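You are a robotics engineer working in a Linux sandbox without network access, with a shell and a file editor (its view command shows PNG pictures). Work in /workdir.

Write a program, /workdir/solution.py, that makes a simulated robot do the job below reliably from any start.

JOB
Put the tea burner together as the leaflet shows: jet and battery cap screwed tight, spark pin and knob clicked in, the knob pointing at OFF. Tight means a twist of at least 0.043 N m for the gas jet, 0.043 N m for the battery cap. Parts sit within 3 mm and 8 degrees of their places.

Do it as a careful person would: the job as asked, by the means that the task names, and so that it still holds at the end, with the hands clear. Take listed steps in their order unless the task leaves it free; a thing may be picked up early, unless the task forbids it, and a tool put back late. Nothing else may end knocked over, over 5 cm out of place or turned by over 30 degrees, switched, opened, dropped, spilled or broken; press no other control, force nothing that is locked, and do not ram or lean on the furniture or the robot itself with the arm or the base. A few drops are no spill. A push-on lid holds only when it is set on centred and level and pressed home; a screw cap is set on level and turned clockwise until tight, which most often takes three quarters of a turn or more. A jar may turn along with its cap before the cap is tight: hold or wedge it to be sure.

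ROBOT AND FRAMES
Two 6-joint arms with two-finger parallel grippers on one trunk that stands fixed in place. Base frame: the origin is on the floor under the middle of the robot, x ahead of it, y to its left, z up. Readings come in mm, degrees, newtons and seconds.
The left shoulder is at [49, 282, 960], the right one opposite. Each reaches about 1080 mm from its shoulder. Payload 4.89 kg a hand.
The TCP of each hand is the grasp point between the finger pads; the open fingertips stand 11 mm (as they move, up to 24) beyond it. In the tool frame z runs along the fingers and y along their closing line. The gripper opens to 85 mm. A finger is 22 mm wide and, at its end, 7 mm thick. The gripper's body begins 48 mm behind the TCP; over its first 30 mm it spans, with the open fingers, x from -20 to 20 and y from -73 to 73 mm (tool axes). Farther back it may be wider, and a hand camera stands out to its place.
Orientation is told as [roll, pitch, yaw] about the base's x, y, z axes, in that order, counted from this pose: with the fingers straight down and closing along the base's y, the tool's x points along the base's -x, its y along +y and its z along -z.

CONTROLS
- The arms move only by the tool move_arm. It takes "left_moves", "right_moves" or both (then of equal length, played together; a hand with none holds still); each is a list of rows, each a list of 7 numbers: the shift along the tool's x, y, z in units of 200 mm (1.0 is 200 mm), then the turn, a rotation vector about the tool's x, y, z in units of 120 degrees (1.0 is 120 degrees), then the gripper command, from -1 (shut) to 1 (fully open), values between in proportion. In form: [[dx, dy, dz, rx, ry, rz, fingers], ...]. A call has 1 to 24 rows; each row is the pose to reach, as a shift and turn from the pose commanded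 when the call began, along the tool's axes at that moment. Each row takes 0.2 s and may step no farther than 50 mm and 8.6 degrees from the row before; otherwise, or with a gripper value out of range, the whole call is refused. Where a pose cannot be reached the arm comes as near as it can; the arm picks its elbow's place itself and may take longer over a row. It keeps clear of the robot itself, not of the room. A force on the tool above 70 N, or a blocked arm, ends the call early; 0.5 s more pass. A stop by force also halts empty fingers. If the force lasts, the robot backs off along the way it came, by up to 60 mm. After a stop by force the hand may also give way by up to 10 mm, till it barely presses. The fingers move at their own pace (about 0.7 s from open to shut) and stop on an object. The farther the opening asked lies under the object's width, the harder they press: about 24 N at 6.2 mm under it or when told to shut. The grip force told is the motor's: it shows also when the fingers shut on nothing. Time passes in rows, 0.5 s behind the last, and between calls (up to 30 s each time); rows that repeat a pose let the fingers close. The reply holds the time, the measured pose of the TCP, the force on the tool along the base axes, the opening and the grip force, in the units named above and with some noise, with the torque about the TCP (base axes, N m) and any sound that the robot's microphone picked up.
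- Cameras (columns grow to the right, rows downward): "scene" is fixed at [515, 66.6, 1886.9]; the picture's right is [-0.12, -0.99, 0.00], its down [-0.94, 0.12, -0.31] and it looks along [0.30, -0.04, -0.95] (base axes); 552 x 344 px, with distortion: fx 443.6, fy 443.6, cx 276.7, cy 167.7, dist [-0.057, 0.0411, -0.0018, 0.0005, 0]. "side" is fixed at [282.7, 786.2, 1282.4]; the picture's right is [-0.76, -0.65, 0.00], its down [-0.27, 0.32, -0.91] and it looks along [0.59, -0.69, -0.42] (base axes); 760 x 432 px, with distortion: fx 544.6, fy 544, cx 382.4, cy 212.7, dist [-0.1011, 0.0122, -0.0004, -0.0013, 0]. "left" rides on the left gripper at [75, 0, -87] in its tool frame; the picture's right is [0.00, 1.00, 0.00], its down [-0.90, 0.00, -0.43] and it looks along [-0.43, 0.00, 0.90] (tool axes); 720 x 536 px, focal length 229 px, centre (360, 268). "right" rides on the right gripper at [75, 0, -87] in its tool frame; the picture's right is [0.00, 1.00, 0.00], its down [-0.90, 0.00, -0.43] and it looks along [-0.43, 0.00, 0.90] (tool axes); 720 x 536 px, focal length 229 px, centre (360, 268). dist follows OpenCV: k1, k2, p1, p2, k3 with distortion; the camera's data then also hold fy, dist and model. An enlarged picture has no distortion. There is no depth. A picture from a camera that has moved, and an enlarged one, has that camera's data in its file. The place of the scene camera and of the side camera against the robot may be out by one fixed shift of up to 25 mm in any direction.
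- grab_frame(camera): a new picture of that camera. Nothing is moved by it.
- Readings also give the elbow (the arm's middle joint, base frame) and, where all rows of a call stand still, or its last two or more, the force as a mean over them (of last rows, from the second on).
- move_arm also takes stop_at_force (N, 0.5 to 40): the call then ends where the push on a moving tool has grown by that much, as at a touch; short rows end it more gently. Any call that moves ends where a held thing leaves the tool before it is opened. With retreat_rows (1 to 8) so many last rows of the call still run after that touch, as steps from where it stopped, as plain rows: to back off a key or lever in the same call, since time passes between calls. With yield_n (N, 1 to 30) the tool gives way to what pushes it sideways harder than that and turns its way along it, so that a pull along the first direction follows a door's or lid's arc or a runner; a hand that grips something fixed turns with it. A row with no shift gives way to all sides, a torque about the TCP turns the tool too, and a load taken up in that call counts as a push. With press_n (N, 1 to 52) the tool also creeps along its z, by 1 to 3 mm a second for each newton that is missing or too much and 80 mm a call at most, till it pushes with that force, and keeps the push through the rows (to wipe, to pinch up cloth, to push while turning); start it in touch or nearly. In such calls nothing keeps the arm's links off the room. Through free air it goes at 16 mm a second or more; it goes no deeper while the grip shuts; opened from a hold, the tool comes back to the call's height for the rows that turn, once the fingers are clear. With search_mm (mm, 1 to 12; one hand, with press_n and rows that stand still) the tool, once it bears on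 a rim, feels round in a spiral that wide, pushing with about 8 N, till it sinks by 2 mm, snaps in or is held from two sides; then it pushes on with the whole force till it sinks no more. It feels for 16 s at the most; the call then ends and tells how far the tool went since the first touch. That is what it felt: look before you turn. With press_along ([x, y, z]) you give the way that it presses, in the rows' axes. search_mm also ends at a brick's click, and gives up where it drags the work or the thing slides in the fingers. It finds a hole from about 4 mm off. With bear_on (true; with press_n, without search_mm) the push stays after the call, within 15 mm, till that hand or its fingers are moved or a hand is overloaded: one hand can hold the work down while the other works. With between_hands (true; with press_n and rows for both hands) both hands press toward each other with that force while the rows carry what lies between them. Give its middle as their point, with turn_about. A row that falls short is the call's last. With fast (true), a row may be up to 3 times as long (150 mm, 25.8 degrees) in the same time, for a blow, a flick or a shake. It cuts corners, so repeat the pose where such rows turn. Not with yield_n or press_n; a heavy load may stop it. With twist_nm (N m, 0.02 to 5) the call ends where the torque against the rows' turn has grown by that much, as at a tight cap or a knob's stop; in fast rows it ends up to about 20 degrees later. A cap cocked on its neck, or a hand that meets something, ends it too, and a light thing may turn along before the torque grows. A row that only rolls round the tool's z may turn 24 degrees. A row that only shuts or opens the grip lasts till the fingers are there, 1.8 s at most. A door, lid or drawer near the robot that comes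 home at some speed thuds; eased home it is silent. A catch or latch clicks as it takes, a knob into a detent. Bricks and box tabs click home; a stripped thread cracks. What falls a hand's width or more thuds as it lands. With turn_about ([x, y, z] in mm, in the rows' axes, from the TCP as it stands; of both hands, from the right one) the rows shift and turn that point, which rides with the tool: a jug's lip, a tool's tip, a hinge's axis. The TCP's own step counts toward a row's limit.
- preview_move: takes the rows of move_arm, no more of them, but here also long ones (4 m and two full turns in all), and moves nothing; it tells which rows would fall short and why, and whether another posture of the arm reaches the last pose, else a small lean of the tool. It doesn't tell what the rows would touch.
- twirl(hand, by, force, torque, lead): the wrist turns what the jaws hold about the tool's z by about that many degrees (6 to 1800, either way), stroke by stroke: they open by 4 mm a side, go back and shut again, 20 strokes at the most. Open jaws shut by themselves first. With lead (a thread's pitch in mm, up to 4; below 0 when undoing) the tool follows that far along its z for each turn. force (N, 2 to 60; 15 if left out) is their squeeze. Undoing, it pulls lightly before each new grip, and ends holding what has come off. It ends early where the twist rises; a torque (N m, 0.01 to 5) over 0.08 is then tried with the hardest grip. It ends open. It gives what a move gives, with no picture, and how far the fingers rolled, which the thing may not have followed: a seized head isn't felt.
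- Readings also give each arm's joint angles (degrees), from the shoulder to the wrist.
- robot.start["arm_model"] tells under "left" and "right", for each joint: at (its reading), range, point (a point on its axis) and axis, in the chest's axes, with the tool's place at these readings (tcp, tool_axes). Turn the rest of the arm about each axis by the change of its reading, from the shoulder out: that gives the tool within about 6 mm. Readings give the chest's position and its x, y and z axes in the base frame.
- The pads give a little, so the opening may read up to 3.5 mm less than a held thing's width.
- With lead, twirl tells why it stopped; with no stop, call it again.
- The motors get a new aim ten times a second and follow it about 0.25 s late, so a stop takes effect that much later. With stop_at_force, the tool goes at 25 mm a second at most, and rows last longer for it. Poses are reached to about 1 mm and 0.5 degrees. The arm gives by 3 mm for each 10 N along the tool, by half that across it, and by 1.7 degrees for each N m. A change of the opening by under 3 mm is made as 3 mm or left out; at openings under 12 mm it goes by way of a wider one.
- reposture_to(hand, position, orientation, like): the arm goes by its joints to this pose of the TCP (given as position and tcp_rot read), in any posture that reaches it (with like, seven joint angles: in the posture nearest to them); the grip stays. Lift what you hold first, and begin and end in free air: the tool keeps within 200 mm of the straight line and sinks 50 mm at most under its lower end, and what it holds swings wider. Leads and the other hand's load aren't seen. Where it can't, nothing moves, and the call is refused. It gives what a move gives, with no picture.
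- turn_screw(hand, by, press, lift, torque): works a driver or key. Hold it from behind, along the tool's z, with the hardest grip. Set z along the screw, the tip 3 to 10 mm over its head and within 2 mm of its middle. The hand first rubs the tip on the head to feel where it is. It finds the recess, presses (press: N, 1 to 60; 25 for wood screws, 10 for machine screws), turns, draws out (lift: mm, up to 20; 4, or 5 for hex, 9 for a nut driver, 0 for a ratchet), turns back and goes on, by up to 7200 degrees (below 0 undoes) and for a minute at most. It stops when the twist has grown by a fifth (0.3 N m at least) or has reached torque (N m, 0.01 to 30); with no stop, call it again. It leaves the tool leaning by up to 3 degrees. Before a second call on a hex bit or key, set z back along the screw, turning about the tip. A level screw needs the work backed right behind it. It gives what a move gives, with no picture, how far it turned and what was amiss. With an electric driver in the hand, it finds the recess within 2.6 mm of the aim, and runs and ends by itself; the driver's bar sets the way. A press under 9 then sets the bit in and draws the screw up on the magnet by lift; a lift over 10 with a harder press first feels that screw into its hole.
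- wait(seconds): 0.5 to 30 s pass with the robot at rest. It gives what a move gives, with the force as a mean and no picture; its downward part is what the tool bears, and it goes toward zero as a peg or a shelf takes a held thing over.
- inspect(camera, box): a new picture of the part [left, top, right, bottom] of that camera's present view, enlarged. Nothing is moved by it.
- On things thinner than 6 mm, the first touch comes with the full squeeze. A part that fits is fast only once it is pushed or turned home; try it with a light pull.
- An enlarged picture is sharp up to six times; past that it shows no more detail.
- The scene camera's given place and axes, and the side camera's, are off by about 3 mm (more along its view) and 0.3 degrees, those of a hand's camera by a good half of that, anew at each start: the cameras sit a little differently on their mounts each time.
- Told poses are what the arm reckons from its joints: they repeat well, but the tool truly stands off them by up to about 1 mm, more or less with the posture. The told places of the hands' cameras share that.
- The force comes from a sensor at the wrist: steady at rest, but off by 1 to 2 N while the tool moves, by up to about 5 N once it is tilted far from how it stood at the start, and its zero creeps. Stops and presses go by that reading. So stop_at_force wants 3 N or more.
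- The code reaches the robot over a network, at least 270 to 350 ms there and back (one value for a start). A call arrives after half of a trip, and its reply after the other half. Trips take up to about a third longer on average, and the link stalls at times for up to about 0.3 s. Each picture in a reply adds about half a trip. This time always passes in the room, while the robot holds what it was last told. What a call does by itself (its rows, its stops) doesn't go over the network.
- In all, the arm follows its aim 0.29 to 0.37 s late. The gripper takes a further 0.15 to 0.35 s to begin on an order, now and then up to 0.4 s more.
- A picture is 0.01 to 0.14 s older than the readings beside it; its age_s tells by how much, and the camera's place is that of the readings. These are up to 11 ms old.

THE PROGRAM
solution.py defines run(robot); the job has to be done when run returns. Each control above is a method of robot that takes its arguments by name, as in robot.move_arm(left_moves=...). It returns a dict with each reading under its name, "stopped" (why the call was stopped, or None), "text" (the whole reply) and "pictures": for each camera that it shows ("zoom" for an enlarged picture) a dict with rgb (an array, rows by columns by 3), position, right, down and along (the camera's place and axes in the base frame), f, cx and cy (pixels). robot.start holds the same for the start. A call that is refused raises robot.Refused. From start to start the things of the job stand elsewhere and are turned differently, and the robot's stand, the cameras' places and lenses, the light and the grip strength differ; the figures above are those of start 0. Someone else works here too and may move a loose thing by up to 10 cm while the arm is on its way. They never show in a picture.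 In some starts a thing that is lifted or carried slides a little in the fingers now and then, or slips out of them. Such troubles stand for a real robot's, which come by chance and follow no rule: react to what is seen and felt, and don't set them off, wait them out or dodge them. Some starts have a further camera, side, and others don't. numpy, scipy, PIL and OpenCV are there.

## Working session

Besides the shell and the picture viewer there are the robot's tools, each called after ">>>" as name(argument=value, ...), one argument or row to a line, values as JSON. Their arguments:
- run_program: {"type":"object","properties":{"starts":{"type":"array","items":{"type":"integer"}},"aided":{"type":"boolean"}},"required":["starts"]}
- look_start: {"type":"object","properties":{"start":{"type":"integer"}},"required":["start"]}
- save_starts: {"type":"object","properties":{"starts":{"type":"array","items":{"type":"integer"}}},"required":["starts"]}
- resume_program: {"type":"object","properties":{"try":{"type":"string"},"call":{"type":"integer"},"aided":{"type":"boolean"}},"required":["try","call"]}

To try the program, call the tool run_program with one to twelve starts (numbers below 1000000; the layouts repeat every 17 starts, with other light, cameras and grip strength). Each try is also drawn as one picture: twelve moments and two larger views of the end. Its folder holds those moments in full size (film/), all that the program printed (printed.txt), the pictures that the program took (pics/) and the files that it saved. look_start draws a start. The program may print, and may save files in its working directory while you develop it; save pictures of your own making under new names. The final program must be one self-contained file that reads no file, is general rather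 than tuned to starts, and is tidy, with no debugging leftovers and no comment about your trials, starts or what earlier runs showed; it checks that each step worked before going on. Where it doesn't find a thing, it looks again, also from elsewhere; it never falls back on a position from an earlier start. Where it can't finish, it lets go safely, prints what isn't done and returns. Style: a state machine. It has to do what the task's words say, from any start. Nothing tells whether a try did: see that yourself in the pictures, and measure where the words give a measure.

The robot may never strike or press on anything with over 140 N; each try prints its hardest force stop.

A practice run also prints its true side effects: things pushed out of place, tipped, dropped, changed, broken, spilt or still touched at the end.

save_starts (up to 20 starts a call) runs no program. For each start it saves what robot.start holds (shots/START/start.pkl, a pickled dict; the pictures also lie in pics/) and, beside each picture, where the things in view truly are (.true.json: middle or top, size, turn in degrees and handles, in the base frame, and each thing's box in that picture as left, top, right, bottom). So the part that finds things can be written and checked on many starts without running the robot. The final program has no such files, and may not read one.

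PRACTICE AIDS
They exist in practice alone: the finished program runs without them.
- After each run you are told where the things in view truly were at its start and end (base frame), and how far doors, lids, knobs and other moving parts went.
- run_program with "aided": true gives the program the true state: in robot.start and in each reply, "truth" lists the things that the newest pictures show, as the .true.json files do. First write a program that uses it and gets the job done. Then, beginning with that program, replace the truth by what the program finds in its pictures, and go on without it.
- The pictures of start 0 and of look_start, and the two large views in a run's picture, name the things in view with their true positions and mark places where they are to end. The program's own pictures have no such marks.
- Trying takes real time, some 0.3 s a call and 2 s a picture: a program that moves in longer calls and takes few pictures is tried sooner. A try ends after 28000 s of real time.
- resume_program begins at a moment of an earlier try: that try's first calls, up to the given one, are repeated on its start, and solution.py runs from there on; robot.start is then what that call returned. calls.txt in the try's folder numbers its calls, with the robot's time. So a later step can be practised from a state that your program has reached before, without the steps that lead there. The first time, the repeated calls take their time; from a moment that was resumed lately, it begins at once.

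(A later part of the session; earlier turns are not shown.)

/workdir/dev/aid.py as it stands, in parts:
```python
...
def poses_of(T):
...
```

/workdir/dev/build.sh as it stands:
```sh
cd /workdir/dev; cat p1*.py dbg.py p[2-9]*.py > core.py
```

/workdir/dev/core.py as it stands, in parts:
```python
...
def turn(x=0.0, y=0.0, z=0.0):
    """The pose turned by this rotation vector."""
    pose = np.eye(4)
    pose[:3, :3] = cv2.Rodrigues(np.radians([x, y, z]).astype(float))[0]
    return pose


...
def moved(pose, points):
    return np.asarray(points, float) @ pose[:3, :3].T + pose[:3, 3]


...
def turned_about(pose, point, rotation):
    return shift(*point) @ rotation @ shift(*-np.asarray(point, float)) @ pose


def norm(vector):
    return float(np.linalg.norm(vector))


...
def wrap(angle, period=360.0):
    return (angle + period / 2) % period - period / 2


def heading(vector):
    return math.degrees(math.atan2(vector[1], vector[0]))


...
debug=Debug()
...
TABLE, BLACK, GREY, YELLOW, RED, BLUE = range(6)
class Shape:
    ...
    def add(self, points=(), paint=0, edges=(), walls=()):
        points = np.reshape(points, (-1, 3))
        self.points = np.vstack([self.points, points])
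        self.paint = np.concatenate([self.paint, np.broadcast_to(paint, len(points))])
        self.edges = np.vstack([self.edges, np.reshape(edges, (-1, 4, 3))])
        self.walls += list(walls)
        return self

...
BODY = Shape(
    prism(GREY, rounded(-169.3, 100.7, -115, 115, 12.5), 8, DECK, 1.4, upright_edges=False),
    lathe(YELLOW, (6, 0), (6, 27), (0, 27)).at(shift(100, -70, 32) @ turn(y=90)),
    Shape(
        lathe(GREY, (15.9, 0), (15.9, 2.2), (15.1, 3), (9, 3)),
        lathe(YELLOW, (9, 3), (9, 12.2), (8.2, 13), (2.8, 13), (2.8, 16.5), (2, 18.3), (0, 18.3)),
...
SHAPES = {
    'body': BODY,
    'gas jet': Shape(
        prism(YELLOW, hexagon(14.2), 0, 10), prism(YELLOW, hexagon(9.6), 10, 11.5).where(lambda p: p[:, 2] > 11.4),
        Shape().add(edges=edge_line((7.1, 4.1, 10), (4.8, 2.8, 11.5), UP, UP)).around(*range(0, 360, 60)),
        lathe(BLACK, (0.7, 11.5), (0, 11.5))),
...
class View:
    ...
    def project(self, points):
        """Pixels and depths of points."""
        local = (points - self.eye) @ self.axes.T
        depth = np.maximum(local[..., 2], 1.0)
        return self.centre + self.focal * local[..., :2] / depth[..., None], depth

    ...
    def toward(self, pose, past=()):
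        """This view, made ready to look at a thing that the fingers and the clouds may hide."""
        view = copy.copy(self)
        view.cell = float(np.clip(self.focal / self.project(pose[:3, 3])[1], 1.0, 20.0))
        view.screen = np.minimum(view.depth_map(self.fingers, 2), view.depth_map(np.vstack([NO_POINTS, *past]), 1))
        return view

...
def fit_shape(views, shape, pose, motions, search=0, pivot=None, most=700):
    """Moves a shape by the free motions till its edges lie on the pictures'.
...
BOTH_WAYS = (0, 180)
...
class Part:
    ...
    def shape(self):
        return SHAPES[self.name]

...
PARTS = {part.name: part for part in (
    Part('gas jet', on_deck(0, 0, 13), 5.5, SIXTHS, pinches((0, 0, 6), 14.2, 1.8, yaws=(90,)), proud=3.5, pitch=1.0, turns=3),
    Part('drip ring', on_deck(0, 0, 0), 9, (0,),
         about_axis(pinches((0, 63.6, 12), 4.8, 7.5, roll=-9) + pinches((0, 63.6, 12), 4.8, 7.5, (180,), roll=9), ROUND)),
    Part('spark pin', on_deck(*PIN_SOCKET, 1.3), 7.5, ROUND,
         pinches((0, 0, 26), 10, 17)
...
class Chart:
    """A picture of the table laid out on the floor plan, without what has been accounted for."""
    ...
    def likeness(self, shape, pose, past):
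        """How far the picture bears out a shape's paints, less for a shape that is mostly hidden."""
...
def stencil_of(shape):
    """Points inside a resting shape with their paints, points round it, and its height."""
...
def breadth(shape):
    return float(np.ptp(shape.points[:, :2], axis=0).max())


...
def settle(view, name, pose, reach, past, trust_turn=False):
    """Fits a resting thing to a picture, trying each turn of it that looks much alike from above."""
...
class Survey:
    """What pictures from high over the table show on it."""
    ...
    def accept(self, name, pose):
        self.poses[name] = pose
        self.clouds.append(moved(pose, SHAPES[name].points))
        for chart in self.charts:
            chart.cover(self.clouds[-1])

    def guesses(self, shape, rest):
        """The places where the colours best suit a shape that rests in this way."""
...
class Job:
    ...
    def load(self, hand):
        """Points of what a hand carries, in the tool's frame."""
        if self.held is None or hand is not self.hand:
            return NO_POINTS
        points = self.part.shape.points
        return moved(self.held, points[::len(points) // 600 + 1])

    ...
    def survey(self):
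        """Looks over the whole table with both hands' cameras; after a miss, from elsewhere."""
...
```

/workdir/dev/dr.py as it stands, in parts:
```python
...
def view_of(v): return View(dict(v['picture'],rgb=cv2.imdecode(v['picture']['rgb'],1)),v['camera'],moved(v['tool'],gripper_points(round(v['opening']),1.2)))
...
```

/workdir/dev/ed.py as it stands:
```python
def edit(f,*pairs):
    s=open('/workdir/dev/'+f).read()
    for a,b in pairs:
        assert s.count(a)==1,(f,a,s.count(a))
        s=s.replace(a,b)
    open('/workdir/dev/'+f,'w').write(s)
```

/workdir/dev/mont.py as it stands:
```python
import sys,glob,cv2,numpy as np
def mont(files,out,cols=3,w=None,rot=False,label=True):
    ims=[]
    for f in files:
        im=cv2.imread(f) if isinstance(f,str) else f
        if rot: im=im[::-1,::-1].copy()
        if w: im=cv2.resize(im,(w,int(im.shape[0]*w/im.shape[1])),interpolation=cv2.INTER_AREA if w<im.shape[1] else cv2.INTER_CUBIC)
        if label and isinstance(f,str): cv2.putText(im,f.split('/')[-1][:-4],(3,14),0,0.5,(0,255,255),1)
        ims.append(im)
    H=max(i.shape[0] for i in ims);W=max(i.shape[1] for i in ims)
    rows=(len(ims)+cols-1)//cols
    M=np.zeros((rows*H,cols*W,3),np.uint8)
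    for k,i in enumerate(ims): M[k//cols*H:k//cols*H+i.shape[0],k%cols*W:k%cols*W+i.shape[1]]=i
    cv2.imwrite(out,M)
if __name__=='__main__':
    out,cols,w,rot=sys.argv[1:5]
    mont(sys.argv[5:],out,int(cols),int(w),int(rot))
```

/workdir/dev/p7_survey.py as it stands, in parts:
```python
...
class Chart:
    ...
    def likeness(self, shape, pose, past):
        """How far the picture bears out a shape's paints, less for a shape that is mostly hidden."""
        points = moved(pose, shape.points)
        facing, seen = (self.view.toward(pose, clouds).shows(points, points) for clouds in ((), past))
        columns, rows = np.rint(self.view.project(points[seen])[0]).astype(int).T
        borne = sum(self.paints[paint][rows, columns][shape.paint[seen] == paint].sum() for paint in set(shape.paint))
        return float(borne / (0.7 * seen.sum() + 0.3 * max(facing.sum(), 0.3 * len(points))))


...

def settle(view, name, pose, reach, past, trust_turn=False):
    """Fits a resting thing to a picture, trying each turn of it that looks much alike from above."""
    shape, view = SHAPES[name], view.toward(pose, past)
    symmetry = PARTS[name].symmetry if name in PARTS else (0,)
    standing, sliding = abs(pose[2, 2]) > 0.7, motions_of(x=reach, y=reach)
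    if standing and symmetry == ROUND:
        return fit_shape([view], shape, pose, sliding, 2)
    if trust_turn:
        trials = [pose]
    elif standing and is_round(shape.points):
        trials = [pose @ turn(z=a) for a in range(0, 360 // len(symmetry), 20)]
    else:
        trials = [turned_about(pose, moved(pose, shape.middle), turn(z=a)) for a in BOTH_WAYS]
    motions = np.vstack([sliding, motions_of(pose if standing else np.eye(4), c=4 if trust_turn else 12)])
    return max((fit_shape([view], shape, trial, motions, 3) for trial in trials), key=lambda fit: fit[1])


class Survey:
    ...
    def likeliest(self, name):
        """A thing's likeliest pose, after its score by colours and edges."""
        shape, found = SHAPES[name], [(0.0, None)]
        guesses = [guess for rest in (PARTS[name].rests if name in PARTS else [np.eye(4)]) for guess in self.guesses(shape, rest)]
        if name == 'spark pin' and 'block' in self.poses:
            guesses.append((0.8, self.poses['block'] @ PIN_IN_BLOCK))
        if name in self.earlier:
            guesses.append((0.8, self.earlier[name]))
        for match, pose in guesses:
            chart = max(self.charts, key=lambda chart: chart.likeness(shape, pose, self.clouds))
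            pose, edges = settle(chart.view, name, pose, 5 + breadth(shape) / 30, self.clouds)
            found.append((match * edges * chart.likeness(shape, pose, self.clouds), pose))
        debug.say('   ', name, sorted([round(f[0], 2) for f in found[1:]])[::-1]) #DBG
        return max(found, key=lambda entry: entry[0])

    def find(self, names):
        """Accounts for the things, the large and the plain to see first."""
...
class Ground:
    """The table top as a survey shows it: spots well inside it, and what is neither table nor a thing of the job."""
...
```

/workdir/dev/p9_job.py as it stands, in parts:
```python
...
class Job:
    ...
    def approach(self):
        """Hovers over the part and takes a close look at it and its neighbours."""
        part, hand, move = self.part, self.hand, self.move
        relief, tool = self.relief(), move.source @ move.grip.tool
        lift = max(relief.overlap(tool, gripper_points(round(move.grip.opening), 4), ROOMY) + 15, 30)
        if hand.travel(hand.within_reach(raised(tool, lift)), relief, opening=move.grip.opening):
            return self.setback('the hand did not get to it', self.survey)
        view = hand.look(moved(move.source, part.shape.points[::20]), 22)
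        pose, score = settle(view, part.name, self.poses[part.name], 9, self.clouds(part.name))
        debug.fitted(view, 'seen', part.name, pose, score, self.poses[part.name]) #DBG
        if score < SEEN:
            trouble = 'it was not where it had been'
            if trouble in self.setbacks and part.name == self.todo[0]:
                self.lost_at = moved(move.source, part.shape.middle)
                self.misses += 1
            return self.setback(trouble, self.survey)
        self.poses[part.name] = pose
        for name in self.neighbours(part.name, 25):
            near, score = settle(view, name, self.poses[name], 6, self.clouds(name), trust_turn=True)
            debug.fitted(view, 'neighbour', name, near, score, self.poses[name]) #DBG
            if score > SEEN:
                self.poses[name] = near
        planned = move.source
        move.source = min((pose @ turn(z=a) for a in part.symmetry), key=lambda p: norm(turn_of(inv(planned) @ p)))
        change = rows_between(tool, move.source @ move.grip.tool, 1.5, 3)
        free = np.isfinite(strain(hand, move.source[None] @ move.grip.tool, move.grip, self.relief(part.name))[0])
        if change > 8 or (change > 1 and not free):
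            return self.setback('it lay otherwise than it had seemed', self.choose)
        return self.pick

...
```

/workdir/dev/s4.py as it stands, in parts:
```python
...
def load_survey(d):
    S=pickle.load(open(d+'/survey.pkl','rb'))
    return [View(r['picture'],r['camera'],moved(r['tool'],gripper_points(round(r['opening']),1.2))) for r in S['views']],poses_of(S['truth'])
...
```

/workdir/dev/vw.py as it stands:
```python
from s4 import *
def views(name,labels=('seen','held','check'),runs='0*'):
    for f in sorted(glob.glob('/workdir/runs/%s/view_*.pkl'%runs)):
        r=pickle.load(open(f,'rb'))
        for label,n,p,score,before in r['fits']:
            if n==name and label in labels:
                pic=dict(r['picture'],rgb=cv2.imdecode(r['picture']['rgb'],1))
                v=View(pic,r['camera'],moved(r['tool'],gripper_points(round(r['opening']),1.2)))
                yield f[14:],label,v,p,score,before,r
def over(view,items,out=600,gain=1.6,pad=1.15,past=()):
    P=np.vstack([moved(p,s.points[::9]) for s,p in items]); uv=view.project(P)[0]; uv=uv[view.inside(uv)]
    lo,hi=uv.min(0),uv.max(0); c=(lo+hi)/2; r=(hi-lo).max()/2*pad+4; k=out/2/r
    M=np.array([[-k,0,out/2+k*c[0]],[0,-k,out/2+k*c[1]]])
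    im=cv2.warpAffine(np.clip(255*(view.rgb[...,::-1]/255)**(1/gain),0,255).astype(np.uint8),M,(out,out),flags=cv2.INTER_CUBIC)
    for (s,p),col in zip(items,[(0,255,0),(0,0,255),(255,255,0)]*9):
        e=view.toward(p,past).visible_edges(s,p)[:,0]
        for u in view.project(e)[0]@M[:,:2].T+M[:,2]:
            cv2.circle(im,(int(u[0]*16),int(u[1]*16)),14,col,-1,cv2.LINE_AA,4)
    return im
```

```bash
cd /workdir/dev && python lg.py 022_start43 0 32 | cut -c1-260; grep -A3 preview ../runs/022_start43/log.txt | head -8 | cut -c1-400; echo; python lg.py 022_start28 0 60 | cut -c1-260; ls ../runs/022_start43/*.jpg ../runs/022_start28/*.jpg | xargs -n1 basename | tr '\n' ' '
```

```text
0 calibrated left [75.5 1.0 -88.2] 0.83
0 calibrated right [76.7 -0.1 -87.4] 0.81
4 SURVEY body [1179.0 -155.0] pan support [925.0 436.0] drip ring [976.0 -368.0] flame ring [644.0 -270.0] burner cap [804.0 -269.0] knob collar [817.0 -490.0] gas knob [875.0 176.0] battery cap [849.0 249.0] gas jet [716.0 -261.0] trivet [706.0 346.0] block [
7 TABLE True -0.02
9 PLAN flame ring -12.60 right VIA w 58 74 pick [644.3 -269.6 766.9 y 180.0 t 180.0] spare 326 roll 1 place [657.1 -303.2 766.9 y 180.0 t 180.0] spare 321 roll -1
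9 SETBACK gas jet no grip on it is free -> approach
11 SEEN flame ring [644.9 -270.0 740.0 y 0.0 t 0.0] 0.71 moved [0.5 -0.5 0.0] turn [0.0 0.0 0.0]
16 LOWERED True height -0.20 off [-0.4 -0.0]
18 SETBACK gas jet it had to be gripped anew -> choose
19 PLAN flame ring -14.00 right VIA w 58 74 pick [657.1 -303.2 766.9 y 180.0 t 180.0] spare 321 roll -1 place [665.4 -323.2 766.9 y 180.0 t 180.0] spare 316 roll -3
19 SETBACK gas jet no grip on it is free -> approach
21 SEEN flame ring [656.8 -303.1 740.0 y 0.0 t 0.0] 0.71 moved [-0.3 0.1 0.0] turn [0.0 0.0 0.0]
26 LOWERED True height -0.00 off [0.3 0.1]
28 SETBACK gas jet it had to be gripped anew -> choose
29 PLAN flame ring -14.00 right VIA w 58 74 pick [665.4 -323.2 766.9 y 180.0 t 180.0] spare 316 roll -3 place [680.6 -338.4 766.9 y 180.0 t 180.0] spare 303 roll -4
29 SETBACK gas jet no grip on it is free -> approach
31 SEEN flame ring [665.5 -323.4 740.0 y 0.0 t 0.0] 0.73 moved [0.2 -0.2 0.0] turn [0.0 0.0 0.0]
  9  34.4     preview every row is in reach
  9  34.4 PLAN flame ring -12.60 right VIA w 58 74 pick [644.3 -269.6 766.9 | yaw 180.0 tilt 180.0] spare 326 roll 1 place [657.1 -303.2 766.9 | yaw 180.0 tilt 180.0] spare 321 roll -1
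  9  34.4 SETBACK gas jet no grip on it is free -> approach
  9  34.4 == approach
--
 19  52.7     preview every row is in reach
 19  52.7 PLAN flame ring -14.00 right VIA w 58 74 pick [657.1 -303.2 766.9 | yaw 180.0 tilt 180.0] spare 321 roll -1 place [665.4 -323.2 766.9 | yaw 180.0 tilt 180.0] spare 316 roll -3
 19  52.7 SETBACK gas jet no grip on it is free -> approach

0 calibrated left [75.7 2.0 -88.5] 0.75
0 calibrated right [75.1 -0.3 -88.3] 0.88
4 SURVEY body [869.0 -98.0] pan support [864.0 256.0] drip ring [903.0 -468.0] trivet [682.0 227.0] block [707.0 78.0] burner cup [747.0 -293.0] flame ring [726.0 -478.0] burner cap [886.0 -306.0] knob collar [710.0 -571.0] gas knob [1049.0 67.0] battery cap [
7 TABLE True 24.38
12 SURVEY body [867.0 -111.0] burner cup [746.0 -291.0] flame ring [725.0 -467.0] burner cap [877.0 -303.0] knob collar [708.0 -557.0] battery cap [816.0 91.0] gas jet [753.0 -372.0] drip ring [894.0 -454.0] trivet [682.0 227.0] block [707.0 87.0] gas knob [10
14 PLAN gas jet 5.10 right final w 14.20 30.20 pick [752.6 -372.1 790.9 y 175.9 t 180.0] spare 231 roll -3 place [866.8 -111.3 873.9 y -12.6 t 180.0] spare 47 roll -155
16 SEEN gas jet [744.1 -376.6 764.4 y 81.7 t 0.0] 0.38 moved [-8.5 -4.5 0.0] turn [0.0 0.0 55.8]
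16 SETBACK gas jet it was not where it had been -> survey
20 SURVEY body [867.0 -112.0] burner cup [746.0 -292.0] burner cap [877.0 -303.0] knob collar [708.0 -557.0] battery cap [816.0 90.0] gas jet [752.0 -373.0] spark pin [715.0 125.0] drip ring [894.0 -455.0] trivet [681.0 228.0] block [706.0 89.0] flame ring [72
22 PLAN gas jet 5.10 right final w 14.20 30.20 pick [752.5 -372.7 790.9 y 176.2 t 180.0] spare 231 roll -3 place [866.8 -111.3 873.9 y -12.6 t 180.0] spare 47 roll -155
24 SEEN gas jet [748.5 -378.5 764.4 y 26.7 t 0.0] 0.31 moved [-4.0 -5.8 0.0] turn [0.0 0.0 0.5]
24 SETBACK gas jet it was not where it had been -> survey
28 SURVEY body [868.0 -105.0] burner cap [877.0 -297.0] battery cap [817.0 97.0] gas jet [752.0 -367.0] drip ring [894.0 -448.0] trivet [683.0 223.0] block [709.0 70.0] burner cup [745.0 -286.0] flame ring [725.0 -461.0] gas knob [1035.0 58.0] spark pin [706.0
28 LEAD gas jet [751.2 -361.8 777.2 y 22.3 t 142.5]
33 MADE OUT gas jet [741.3 -379.5 777.1 y 27.8 t 156.1] 0.35 moved [-10.0 -17.7 -0.0] turn [31.1 -13.1 7.9]
33 SETBACK gas jet it was not found again -> survey
37 SURVEY body [853.0 -108.0] flame ring [725.0 -475.0] burner cap [876.0 -309.0] knob collar [710.0 -561.0] gas jet [751.0 -379.0] drip ring [895.0 -467.0] trivet [681.0 233.0] burner cup [745.0 -295.0] gas knob [1037.0 48.0] battery cap [813.0 124.0] battery
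37 LEAD gas jet [691.8 111.2 776.4 y 41.0 t 120.2]
42 MADE OUT gas jet [717.1 108.2 776.6 y 127.0 t 106.9] 0.43 moved [25.4 -3.1 0.2] turn [-41.2 41.2 98.6]
43 PLAN battery 7.70 left VIA w 14.20 30.20 pick [710.7 118.6 830.8 y 165.0 t 180.0] spare 201 roll 0 place [706.4 154.4 830.8 y 165.0 t 180.0] spare 220 roll 3
43 SETBACK gas jet no grip on it is free -> approach
45 SEEN battery [715.5 108.8 764.4 y 0.0 t 0.0] 0.26 moved [4.7 -9.9 0.0] turn [0.0 0.0 0.0]
45 SETBACK gas jet it was not where it had been -> survey
49 SURVEY body [862.0 -100.0] burner cap [871.0 -304.0] knob collar [704.0 -557.0] gas jet [748.0 -372.0] battery [707.0 117.0] drip ring [889.0 -453.0] block [703.0 62.0] burner cup [741.0 -291.0] flame ring [721.0 -468.0] gas knob [1029.0 51.0] battery cap [
51 PLAN gas jet 5.10 right final w 14.20 30.20 pick [748.2 -372.4 790.9 y 176.2 t 180.0] spare 235 roll -3 place [861.7 -99.9 873.9 y -12.4 t 180.0] spare 48 roll -154
53 SEEN gas jet [742.5 -378.5 764.4 y 27.4 t 0.0] 0.41 moved [-5.7 -6.1 0.0] turn [0.0 0.0 1.2]
55 SETBACK gas jet the fingers did not close on it -> let_go
fit_016.jpg fit_024.jpg fit_033.jpg fit_042.jpg fit_045.jpg fit_053.jpg fit_066.jpg fit_069.jpg fit_077.jpg fit_086.jpg fit_095.jpg fit_098.jpg fit_107.jpg fit_110.jpg fit_119.jpg survey_004.jpg survey_012.jpg survey_020.jpg survey_028.jpg survey_037.jpg survey_049.jpg survey_061.jpg survey_073.jpg survey_081.jpg survey_090.jpg survey_102.jpg survey_114.jpg fit_011.jpg fit_021.jpg fit_031.jpg survey_004.jpg survey_042.jpg survey_046.jpg survey_050.jpg survey_054.jpg survey_058.jpg survey_062.jpg 
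```

```bash
cd /workdir/dev && python lg.py 022_start28 3 9 -v | cut -c1-420; python lg.py 022_start43 3 5 -v | cut -c1-420; python mont.py /tmp/m.jpg 1 1440 0 ../runs/022_start43/survey_004.jpg ../runs/022_start28/survey_004.jpg
```

```text
4 body [0.35]
4 pan support [0.39]
4 drip ring [0.58]
4 trivet [0.34]
4 block [0.31 0.02]
4 burner cup [0.37]
4 flame ring [0.64]
4 burner cap [0.72 0.1 0.03]
4 knob collar [0.63]
4 gas knob [0.3 0.16]
4 battery cap [0.47]
4 gas jet [0.57]
4 battery [0.1 0.05]
4 spark pin [0.12 0.1 0.06 0.0]
4 battery [0.1 0.05]
4 spark pin [0.12 0.1 0.06 0.0]
4 battery [0.1 0.05]
4 spark pin [0.54 0.0]
4 SURVEY body [869.0 -98.0] pan support [864.0 256.0] drip ring [903.0 -468.0] trivet [682.0 227.0] block [707.0 78.0] burner cup [747.0 -293.0] flame ring [726.0 -478.0] burner cap [886.0 -306.0] knob collar [710.0 -571.0] gas knob [1049.0 67.0] battery cap [822.0 109.0] gas jet [756.0 -379.0] battery [712.0 112.0] spark pin [718
5 > l 9 {fast: True} [419.6 599.6 999.7] [-0.3 0.0 29.8] F [0.0 -0.7 0.0] T [0.12 0.01 0.02] w 85.30 0.10
6 > r 9 {fast: True} [969.2 -278.0 846.0] [0.1 -1.0 0.2] F [-0.3 -1.3 1.3] T [0.17 -0.03 0.02] w 0.00 31.30 right hand out of reach approached as far as the arm can: row 6 (row 6: joint 3 at its end (1 is at the shoulder); short by 21.0 mm and 1.0 degrees)
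7 > r 24 {stop_at_force: 4} [975.3 -280.6 788.8] [-0.1 -0.5 0.2] F [-0.1 -0.7 1.3] T [0.1 -0.03 0.02] w 0.00 31.20 right hand out of reach approached as far as the arm can: row 16 (row 16: joint 3 at its end (1 is at the shoulder); short by 5.0 mm and 0.0 degrees)
7 TABLE True 24.38
8 > r 1  [967.3 -281.6 827.9] [-0.1 -0.4 0.2] F [0.1 -1.2 0.1] T [0.15 0.04 0.0] w 0.00 31.10
9 > r 9 {fast: True} [780.4 -249.8 1190.1] [0.1 -10.1 -0.2] F [0.4 -0.5 0.7] T [0.08 0.07 0.02] w 85.30 0.10
4 body [0.17 0.17 0.1]
4 body [0.17 0.17 0.1]
4 body [0.17 0.17 0.1]
4 pan support [0.34]
4 drip ring [0.51]
4 trivet [0.23]
4 block [0.28 0.02]
4 burner cup [0.29]
4 flame ring [0.47]
4 burner cap [0.53 0.05]
4 knob collar [0.65]
4 gas knob [0.38 0.11 0.03]
4 battery cap [0.47]
4 gas jet [0.46]
4 battery [0.27 0.02]
4 spark pin [0.12 0.1 0.08]
4 trivet [0.23]
4 block [0.28]
4 burner cup [0.29]
4 battery [0.27 0.02]
4 spark pin [0.54 0.0]
4 SURVEY body [1179.0 -155.0] pan support [925.0 436.0] drip ring [976.0 -368.0] flame ring [644.0 -270.0] burner cap [804.0 -269.0] knob collar [817.0 -490.0] gas knob [875.0 176.0] battery cap [849.0 249.0] gas jet [716.0 -261.0] trivet [706.0 346.0] block [686.0 195.0] burner cup [974.0 -207.0] battery [648.0 119.0] spark pin [
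5 > l 9 {fast: True} [420.1 599.3 998.1] [-0.2 -0.1 30.0] F [-0.6 -0.1 0.5] T [0.01 -0.08 -0.01] w 85.30 0.10
```

View /tmp/m.jpg

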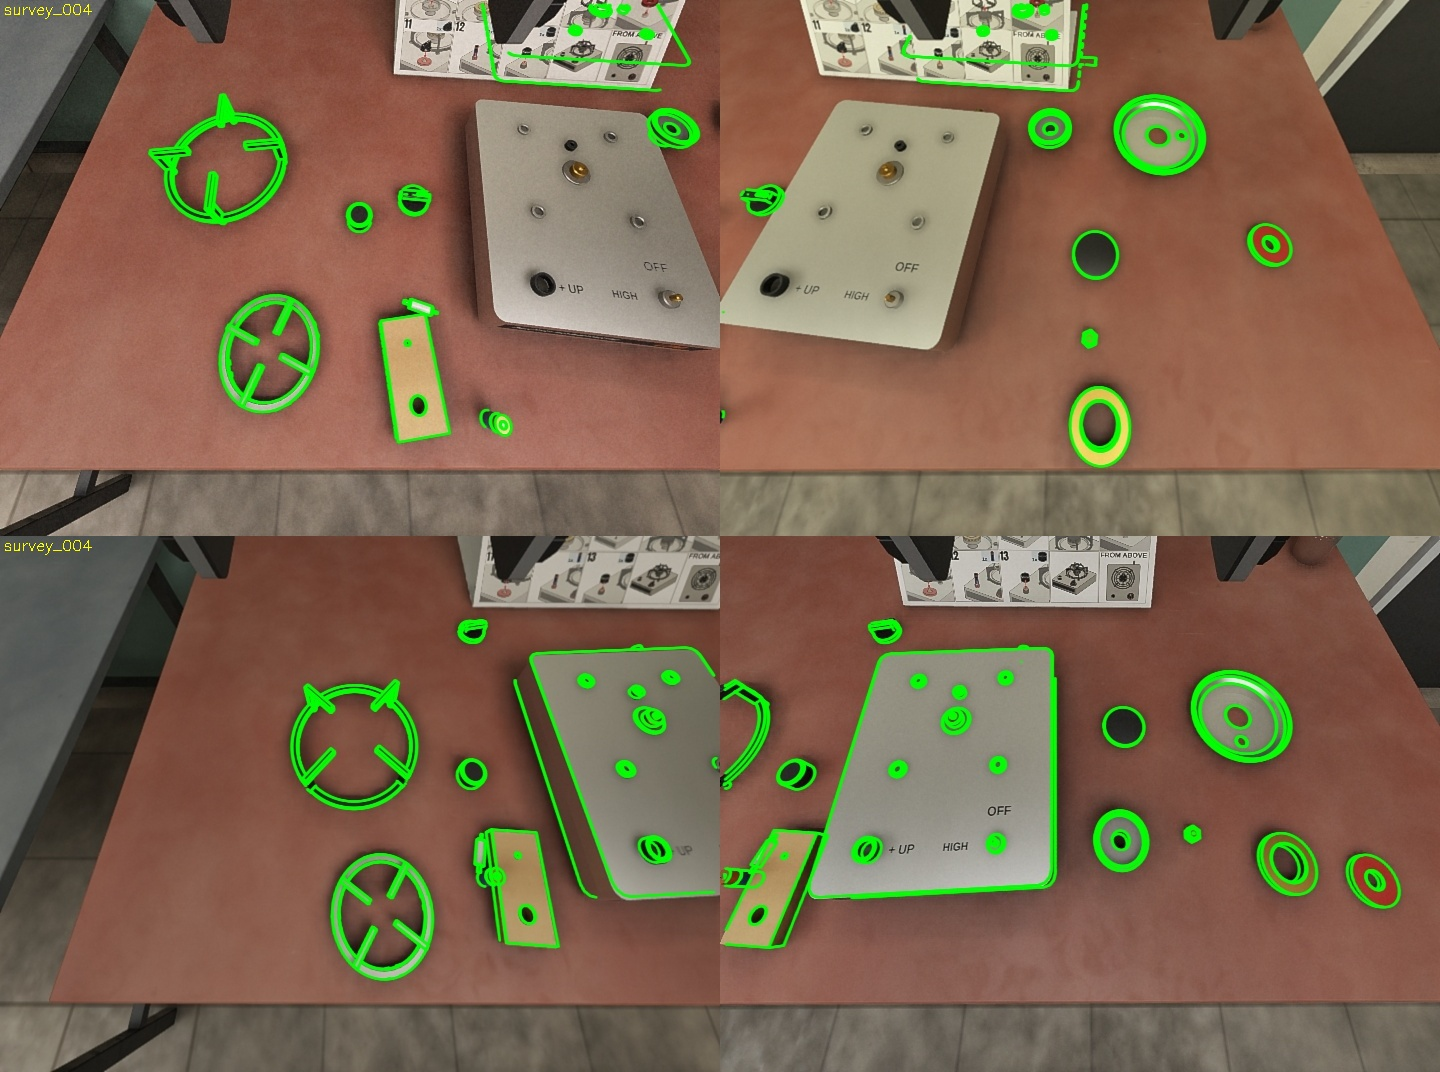

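```bash
cd /workdir/dev && ls ../runs/*/survey.pkl | sed 's/.*runs.//;s/.survey.pkl//' | tr '\n' ' '; echo; ls ../runs/*/view_004.pkl | sed 's/.*runs.//;s/.view.*//' | tr '\n' ' '; echo; cat dv.py | head -30; python - <<'EOF'
import pickle,glob
f=glob.glob('/workdir/runs/*/survey.pkl')[0]; S=pickle.load(open(f,'rb')); print(S.keys(),len(S['views']),S['views'][0].keys(),[v['tool'][:3,3].round() for v in S['views']])
EOF
```

```text
012_start102 012_start103 012_start104 012_start105 012_start106 012_start107 
013_start12 013_start13 013_start16 013_start2 017_start17 017_start18 017_start19 017_start20 017_start21 017_start22 017_start23 017_start24 019_start25 019_start26 019_start27 019_start31 020_start20 020_start22 020_start28 020_start29 020_start30 020_start32 020_start33 020_start34 020_start42 020_start43 020_start44 020_start48 021_start20 021_start22 022_start28 022_start42 022_start43 022_start44 
import os,time,sys
os.system('sh /workdir/dev/build.sh')

from mont import mont
from core import *
def overlay(view,items,crop=None,out=640,gain=1.3):
    P=np.vstack([moved(p,s.edges[:,0]) for s,p in items]); uv=view.project(P)[0]; uv=uv[view.inside(uv)]
    if crop is None:
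        lo,hi=uv.min(0),uv.max(0); c=(lo+hi)/2; r=(hi-lo).max()/2*1.15+4
    else: c,r=np.array(crop[:2]),crop[2]
    k=out/2/r
    M=np.array([[-k,0,out/2+k*c[0]],[0,-k,out/2+k*c[1]]])
    im=cv2.warpAffine(np.clip(view.rgb[...,::-1]*gain,0,255).astype(np.uint8),M,(out,out),flags=cv2.INTER_CUBIC)
    for s,p in items:
        e=view.visible_edges(s,p,[moved(q,x.points) for x,q in items if x is not s])[:,0]
        for u in view.project(e)[0]@M[:,:2].T+M[:,2]:
            cv2.circle(im,(int(u[0]*16),int(u[1]*16)),12,(0,255,0),-1,cv2.LINE_AA,4)
    return im
def pstr(p): return '[%.1f %.1f %.1f] yaw %.1f tilt %.1f'%(*p[:3,3],heading(p[:3,0]),tilt_of(p))

def bundle(views,make,x0,pose_of=None,sig=None,iters=(0.8,0.6,0.4,0.3,0.25,0.2,0.2),hidden=()):
    """fit the parameters of make(x)->Shape in world to several views"""
    from scipy.spatial import cKDTree
    x=np.array(x0,float); I=np.eye(4); sig=np.ones(len(x))*1.5 if sig is None else np.array(sig,float)
    for soft in iters:
        S=make(x); Sd=[make(x+0.05*np.eye(len(x))[k]) for k in range(len(x))]
        A=np.diag(1/sig**2); b=(np.array(x0)-x)/sig**2; sc=[]
        for v in views:
            E=v.visible_edges(S,I,hidden)
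            if len(E)<8: continue
dict_keys(['views', 'truth']) 4 dict_keys(['hand', 'picture', 'camera', 'tool', 'opening']) [array([ 815.,  240., 1165.]), array([ 815.,  240., 1165.]), array([ 814., -280., 1165.]), array([ 814., -280., 1165.])]
```

```bash
cd /workdir/dev && cat > sv.py <<'EOF'
from dr import *
debug.say=lambda *a:None
def surveys():
    seen=set()
    for d in sorted(glob.glob('/workdir/runs/0*')):
        k=int(d.split('start')[1]) if 'start' in d else None
        if k in seen or k is None: continue
        if os.path.exists(d+'/survey.pkl'):
            V,P=load_survey(d); seen.add(k); yield k,V[::2],P
        elif os.path.exists(d+'/view_004.pkl') and os.path.exists(d+'/view_003.pkl') and os.path.exists(d+'/survey_004.jpg'):
            R=[pickle.load(open(d+'/view_%03d.pkl'%n,'rb')) for n in (3,4)]
            if R[1]['truth']: seen.add(k); yield k,[view_of(r) for r in R],poses_of(R[1]['truth'])
mid=lambda n,p:moved(p,SHAPES[n].middle)[:2]
if __name__=='__main__':
  for k,V,P in surveys():
    S=Survey(V,740,{}); out=[]
    for match,pose in S.guesses(BODY,np.eye(4)):
        row='%s m%.2f'%('TRUE ' if norm(mid('body',pose)-mid('body',P['body']))<40 else 'false',match)
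        for c in S.charts:
            p,e=settle(c.view,'body',pose,5+breadth(BODY)/30,[]); row+=' (e%.2f l%.2f d%d)'%(e,c.likeness(BODY,p,[]),min(99,norm((p-P['body'])[:2,3])))
        out.append(row)
    print(k,' | '.join(out),flush=True)
EOF
time python sv.py
```

```text
102 TRUE  m0.86 (e0.55 l0.90 d1) (e0.42 l0.80 d3) | false m0.54 (e0.21 l0.50 d99) (e0.23 l0.49 d99)
103 TRUE  m0.73 (e0.62 l0.58 d2) (e0.48 l0.97 d1) | false m0.55 (e0.17 l0.74 d99) (e0.21 l0.84 d99) | false m0.46 (e0.22 l0.72 d99) (e0.23 l0.71 d99)
104 TRUE  m0.63 (e0.59 l0.92 d1) (e0.41 l0.77 d4) | false m0.41 (e0.12 l0.36 d99) (e0.12 l0.52 d99) | false m0.35 (e0.14 l0.29 d99) (e0.11 l0.18 d99)
105 TRUE  m1.00 (e0.59 l0.91 d0) (e0.51 l0.78 d0) | false m0.60 (e0.28 l0.58 d99) (e0.29 l0.59 d99)
106 TRUE  m0.89 (e0.56 l0.80 d1) (e0.55 l0.90 d1) | false m0.52 (e0.26 l0.57 d99) (e0.31 l0.57 d99) | false m0.51 (e0.20 l0.42 d99) (e0.18 l0.42 d99)
107 TRUE  m0.90 (e0.57 l0.78 d1) (e0.53 l0.91 d2)
12 TRUE  m0.74 (e0.58 l0.82 d2) (e0.44 l0.91 d1)
13 TRUE  m0.70 (e0.47 l0.85 d2) (e0.48 l0.88 d3) | false m0.50 (e0.26 l0.83 d99) (e0.27 l0.84 d99)
16 TRUE  m0.55 (e0.54 l0.83 d1) (e0.39 l0.89 d1) | false m0.51 (e0.45 l0.65 d99) (e0.17 l0.66 d99) | false m0.45 (e0.21 l0.36 d99) (e0.15 l0.32 d99)
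2 TRUE  m0.91 (e0.50 l0.91 d1) (e0.43 l0.84 d0)
17 TRUE  m0.90 (e0.57 l0.88 d2) (e0.37 l0.83 d1) | false m0.63 (e0.20 l0.48 d99) (e0.29 l0.55 d99) | false m0.52 (e0.29 l0.46 d99) (e0.22 l0.34 d99)
18 TRUE  m0.73 (e0.54 l0.72 d2) (e0.54 l0.97 d0) | false m0.69 (e0.36 l0.85 d99) (e0.37 l0.84 d99) | false m0.43 (e0.17 l0.55 d99) (e0.19 l0.56 d99)
19 TRUE  m0.91 (e0.51 l0.92 d1) (e0.47 l0.84 d1)
20 TRUE  m1.00 (e0.54 l0.87 d0) (e0.54 l0.82 d2) | false m0.63 (e0.18 l0.60 d99) (e0.36 l0.73 d99)
21 TRUE  m0.99 (e0.49 l0.81 d1) (e0.53 l0.90 d1) | false m0.64 (e0.20 l0.55 d99) (e0.27 l0.55 d99)
22 TRUE  m0.95 (e0.59 l0.78 d1) (e0.46 l0.91 d0)
23 TRUE  m0.88 (e0.50 l0.80 d3) (e0.51 l0.94 d1)
24 TRUE  m0.88 (e0.39 l0.85 d1) (e0.44 l0.86 d2) | false m0.57 (e0.18 l0.41 d99) (e0.26 l0.54 d99) | false m0.55 (e0.20 l0.41 d99) (e0.20 l0.35 d99)
25 TRUE  m0.81 (e0.58 l0.84 d2) (e0.55 l0.91 d2) | false m0.64 (e0.16 l0.56 d99) (e0.16 l0.58 d99) | false m0.50 (e0.29 l0.56 d99) (e0.15 l0.59 d99)
26 TRUE  m0.80 (e0.32 l0.77 d67) (e0.27 l0.79 d69) | false m0.65 (e0.27 l0.78 d99) (e0.25 l0.69 d99) | false m0.47 (e0.32 l0.70 d99) (e0.29 l0.67 d99)
27 TRUE  m0.70 (e0.40 l0.77 d2) (e0.42 l0.96 d1)
31 TRUE  m0.73 (e0.54 l0.69 d0) (e0.60 l0.95 d2)
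28 TRUE  m0.78 (e0.54 l0.79 d1) (e0.48 l0.97 d1)
29 TRUE  m0.76 (e0.46 l0.77 d0) (e0.58 l0.91 d1)
30 TRUE  m0.71 (e0.49 l0.86 d1) (e0.52 l0.89 d1)
32 TRUE  m0.87 (e0.52 l0.81 d2) (e0.42 l0.92 d1) | false m0.68 (e0.34 l0.81 d99) (e0.36 l0.85 d99)
33 false m0.60 (e0.27 l0.45 d99) (e0.26 l0.56 d99) | TRUE  m0.55 (e0.50 l0.83 d1) (e0.48 l0.88 d2) | false m0.43 (e0.25 l0.39 d99) (e0.20 l0.41 d99)
34 TRUE  m0.90 (e0.60 l0.89 d0) (e0.50 l0.83 d1) | false m0.63 (e0.24 l0.47 d99) (e0.32 l0.55 d99)
42 TRUE  m0.79 (e0.48 l0.83 d0) (e0.55 l0.90 d1) | false m0.64 (e0.15 l0.66 d99) (e0.17 l0.62 d99) | false m0.49 (e0.37 l0.79 d99) (e0.30 l0.74 d99)
43 TRUE  m0.79 (e0.33 l0.76 d68) (e0.23 l0.79 d69) | false m0.64 (e0.34 l0.77 d99) (e0.33 l0.82 d99) | false m0.49 (e0.33 l0.66 d99) (e0.27 l0.77 d99)
44 TRUE  m0.71 (e0.50 l0.76 d1) (e0.47 l0.96 d1)
48 TRUE  m0.73 (e0.54 l0.68 d1) (e0.54 l0.95 d2)
real	1m2.191s
user	1m49.267s
sys	0m0.592s
```

```bash
cd /workdir/dev && cat > /tmp/e.py <<'EOF'
import sys; sys.path.insert(0,'/workdir/dev')
from ed import edit
edit('p7_survey.py',
("""        trials = [turned_about(pose, moved(pose, shape.middle), turn(z=a)) for a in BOTH_WAYS]""",
"""        trials = [turned_about(pose, moved(pose, shape.points.mean(0)), turn(z=a)) for a in BOTH_WAYS]"""),
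("""    points = moved(pose, shape.points)
    symmetry =""","""    symmetry =""") if False else ("    symmetry = PARTS","    symmetry = PARTS"))
EOF
python /tmp/e.py; cat > sv2.py <<'EOF'
from sv import *
part=int(sys.argv[1])
for i,(k,V,P) in enumerate(surveys()):
    if i%2!=part: continue
    log={}
    debug.say=lambda _,n,sc:log.__setitem__(n,sc)
    S=Survey(V,740,{}); S.find(['body']); S.find(['block',*PARTS]); out=[]
    for n in P:
        if n not in S.poses: out.append(n+' MISSING'); continue
        d=norm(mid(n,S.poses[n])-mid(n,P[n])); sc=log[n]+[0]
        dy=wrap(heading(S.poses[n][:3,0])-heading(P[n][:3,0]),360/len(PARTS[n].symmetry) if n in PARTS else 360) if n in('body','block','drip ring','gas knob','pan support','trivet') else 0
        if d>4.5 or sc[0]<0.2 or sc[1]>0.6*sc[0] or abs(dy)>8: out.append('%s d%d y%d %s'%(n,d,dy,sc[:2]))
    G=Ground(S); print(k,'L%d'%(k%17),len(G.spots),' | '.join(out),flush=True)
EOF
sh build.sh; export OMP_NUM_THREADS=1 OPENBLAS_NUM_THREADS=1; (python sv2.py 0 > /tmp/a.txt 2>&1 & sleep 2; python sv2.py 1 > /tmp/b.txt 2>&1; wait; cat /tmp/a.txt /tmp/b.txt | sort -k2,2V)
```

```text
102 L0 1232 
17 L0 1247 
34 L0 1247 
103 L1 1266 battery MISSING
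18 L1 1326 battery d1 y0 [0.14, 0.0]
104 L2 1335 burner cup d4 y0 [0.3, 0] | trivet d1 y0 [0.19, 0] | knob collar d5 y0 [0.6, 0]
19 L2 1402 
2 L2 1389 
105 L3 1232 battery d1 y0 [0.12, 0.0]
20 L3 1246 battery d0 y0 [0.1, 0.0] | battery cap d1 y0 [0.42, 0.26]
106 L4 1264 
21 L4 1265 battery d1 y0 [0.17, 0.02]
107 L5 1233 battery d4 y0 [0.12, 0.07] | gas knob d2 y-10 [0.29, 0.02]
22 L5 1239 gas knob d1 y8 [0.37, 0.15]
23 L6 1362 
24 L7 1270 block d1 y0 [0.17, 0]
25 L8 1419 
42 L8 1430 
26 L9 1437 
43 L9 1420 
27 L10 1375 trivet d1 y0 [0.14, 0.0] | battery d10 y0 [0.09, 0.0]
44 L10 1398 trivet d1 y0 [0.14, 0.0]
28 L11 1376 battery d0 y0 [0.17, 0.01]
12 L12 1376 
29 L12 1430 trivet d0 y0 [0.15, 0] | battery d8 y0 [0.15, 0.06]
13 L13 1451 gas knob d4 y-8 [0.3, 0.09]
30 L13 1429 
31 L14 1327 battery d6 y0 [0.14, 0.06]
48 L14 1309 
32 L15 1367 
16 L16 1264 body d0 y0 [0.19, 0.06] | battery MISSING | gas jet d1 y0 [0.35, 0.26]
33 L16 1266 battery MISSING | gas knob d9 y-176 [0.22, 0]
```

```bash
cd /workdir/dev && cat > sv3.py <<'EOF'
from sv import *
name=sys.argv[1]; ks=list(map(int,sys.argv[2:])); ims=[]
for k,V,P in surveys():
    if k not in ks: continue
    S=Survey(V,740,{})
    for n in P:
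        if n!=name and breadth(SHAPES[n])>breadth(SHAPES[name])+8: S.accept(n,P[n])
    shape=SHAPES[name]; st=stencil_of(shape); ij=tuple(np.rint((P[name][:2,3]-Chart.CORNER)/2).astype(int))
    row=[]
    for c in S.charts:
        m=c.match(st,0); p,e=settle(c.view,name,P[name],5,S.clouds)
        row.append('m%.2f/%.2f e%.2f l%.2f'%(m[ij[0]-2:ij[0]+3,ij[1]-2:ij[1]+3].max(),m.max(),e,c.likeness(shape,p,S.clouds)))
    print(k,P[name][:2,3],row)
    c=max(S.charts,key=lambda c:c.likeness(shape,P[name],S.clouds)); u=c.view.project(moved(P[name],shape.middle))[0].astype(int)
    pm=np.dstack([c.paints[BLUE],c.paints[YELLOW],c.paints[TABLE]*0.5])*255
    for a in (c.view.rgb[...,::-1],pm.astype(np.uint8)):
        a=np.pad(a,((50,50),(50,50),(0,0))); ims.append(cv2.resize(a[u[1]+10:u[1]+90,u[0]+10:u[0]+90][::-1,::-1],(240,240),interpolation=cv2.INTER_CUBIC))
mont(ims,'/tmp/m.jpg',6,240)
EOF
python sv3.py battery 103 16 33 27 20 29 31 107 42
```

```text
103 [622. 115.] ['m0.56/0.56 e0.91 l0.27', 'm0.00/0.00 e0.00 l0.00']
107 [693.  -7.] ['m0.60/0.60 e0.60 l0.73', 'm0.54/0.60 e0.53 l0.64']
16 [685. 244.] ['m0.00/0.00 e0.67 l0.47', 'm0.00/0.00 e0.00 l0.00']
20 [710. 172.] ['m0.48/0.48 e0.43 l0.47', 'm0.00/0.00 e0.00 l0.00']
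27 [642.  13.] ['m0.56/0.56 e0.48 l0.71', 'm0.34/0.66 e0.47 l0.63']
31 [681. -25.] ['m0.54/0.54 e0.50 l0.68', 'm0.78/0.78 e0.64 l0.63']
29 [676. -27.] ['m0.51/0.51 e0.48 l0.65', 'm0.45/0.81 e0.68 l0.61']
33 [685. 244.] ['m0.00/0.00 e0.63 l0.40', 'm0.00/0.00 e0.00 l0.00']
42 [663. -22.] ['m0.54/0.54 e0.45 l0.67', 'm0.70/0.70 e0.59 l0.61']
```

View /tmp/m.jpg

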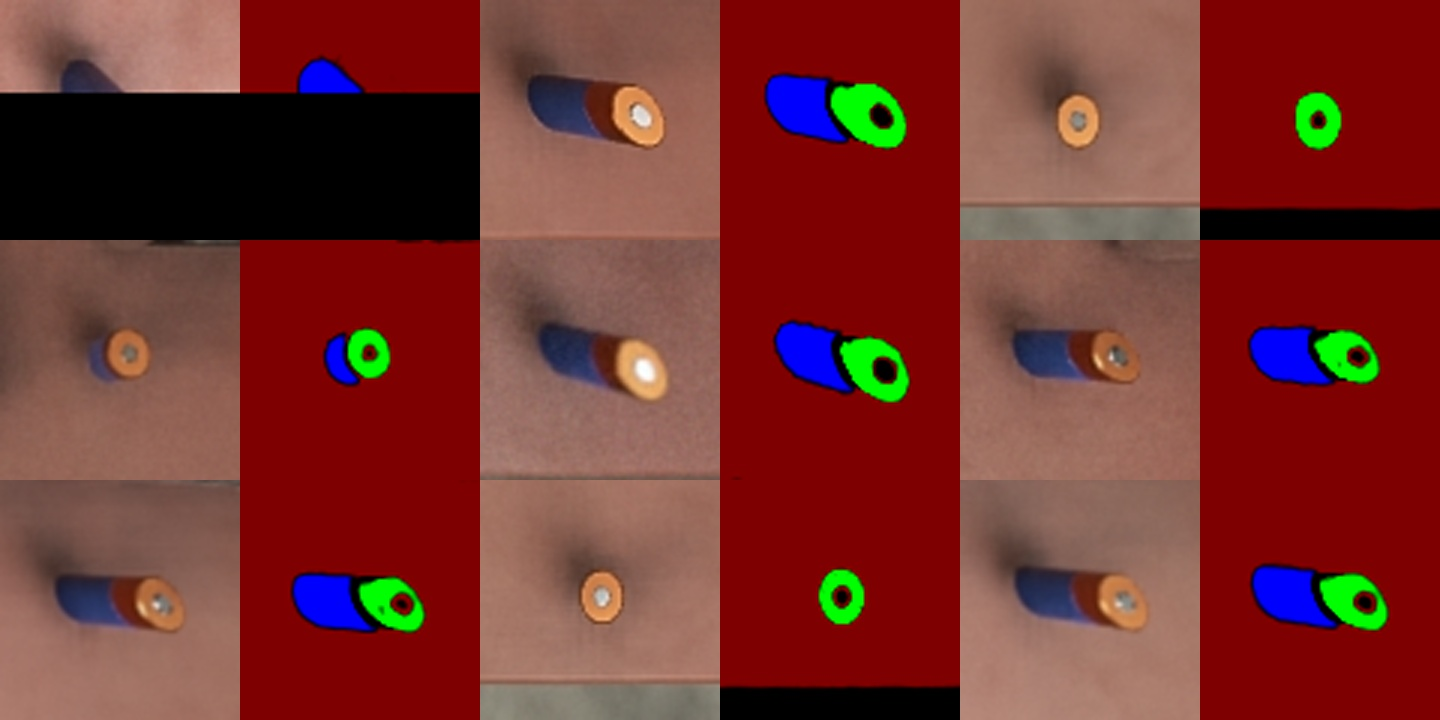

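```bash
cd /workdir/dev && cat > /tmp/e.py <<'EOF'
import sys; sys.path.insert(0,'/workdir/dev')
from ed import edit
edit('p7_survey.py',
("""def settle(view, name, pose, reach, past, trust_turn=False):
    \"\"\"Fits a resting thing to a picture, trying each turn of it that looks much alike from above.\"\"\"
    shape, view = SHAPES[name], view.toward(pose, past)""",
"""def settle(views, name, pose, reach, past, trust_turn=False):
    \"\"\"Fits a resting thing to pictures, trying each turn of it that looks much alike from above.\"\"\"
    shape, views = SHAPES[name], [view.toward(pose, past) for view in views]"""),
("return fit_shape([view], shape, pose, sliding, 2)","return fit_shape(views, shape, pose, sliding, 2)"),
("fit_shape([view], shape, trial, motions, 3)","fit_shape(views, shape, trial, motions, 3)"),
("""            chart = max(self.charts, key=lambda chart: chart.likeness(shape, pose, self.clouds))
            pose, edges = settle(chart.view, name, pose, 5 + breadth(shape) / 30, self.clouds)
            found.append((match * edges * chart.likeness(shape, pose, self.clouds), pose))
""","""            pose, edges = settle([chart.view for chart in self.charts], name, pose, 6 + breadth(shape) / 30, self.clouds)
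            found.append((match * edges * max(chart.likeness(shape, pose, self.clouds) for chart in self.charts), pose))
"""))
edit('p9_job.py',("settle(view, part.name","settle([view], part.name"),("settle(view, name,","settle([view], name,"))
EOF
python /tmp/e.py; sh build.sh; export OMP_NUM_THREADS=1 OPENBLAS_NUM_THREADS=1; time (python sv2.py 0 > /tmp/a.txt 2>&1 & sleep 2; python sv2.py 1 > /tmp/b.txt 2>&1; wait; cat /tmp/a.txt /tmp/b.txt | sort -k2,2V)
```

```text
102 L0 1232 
17 L0 1247 burner cup d4 y0 [0.22, 0] | gas knob d3 y176 [0.33, 0.14]
34 L0 1247 
103 L1 1266 battery MISSING
18 L1 1326 battery d1 y0 [0.14, 0.0]
104 L2 1335 body d3 y0 [0.15, 0.02] | trivet d1 y0 [0.19, 0] | knob collar d5 y0 [0.4, 0]
19 L2 1402 
2 L2 1389 battery d2 y0 [0.17, 0.01]
105 L3 1232 battery d1 y0 [0.13, 0.0]
20 L3 1246 battery d0 y0 [0.1, 0.0] | gas knob d1 y10 [0.25, 0]
106 L4 1264 
21 L4 1265 battery d1 y0 [0.18, 0.03]
107 L5 1233 battery d1 y0 [0.12, 0.05]
22 L5 1239 battery d6 y0 [0.11, 0.04]
23 L6 1362 pan support d2 y-3 [0.15, 0] | battery d2 y0 [0.17, 0.01] | block d2 y0 [0.17, 0]
24 L7 1270 battery d7 y0 [0.08, 0.05] | gas knob d1 y20 [0.19, 0] | block d1 y0 [0.17, 0]
25 L8 1419 
42 L8 1430 block d1 y0 [0.19, 0]
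26 L9 1437 
43 L9 1420 
27 L10 1375 trivet d1 y0 [0.14, 0.0] | battery d2 y0 [0.14, 0.0]
44 L10 1398 trivet d1 y0 [0.14, 0.0]
28 L11 1376 battery d0 y0 [0.12, 0.01]
12 L12 1376 burner cup d4 y0 [0.18, 0]
29 L12 1430 trivet d0 y0 [0.15, 0]
13 L13 1451 body d3 y0 [0.19, 0.06] | burner cap d4 y0 [0.23, 0.06] | battery d2 y0 [0.09, 0.02] | spark pin MISSING | gas knob d3 y12 [0.21, 0.1] | block d4 y179 [0.12, 0]
30 L13 1429 
31 L14 1327 
48 L14 1309 
32 L15 1367 
16 L16 1264 body d0 y0 [0.19, 0.16] | battery MISSING | gas jet d2 y0 [0.33, 0.25] | gas knob d1 y9 [0.26, 0]
33 L16 1266 battery MISSING
real	5m52.197s
user	11m14.268s
sys	0m3.825s
```

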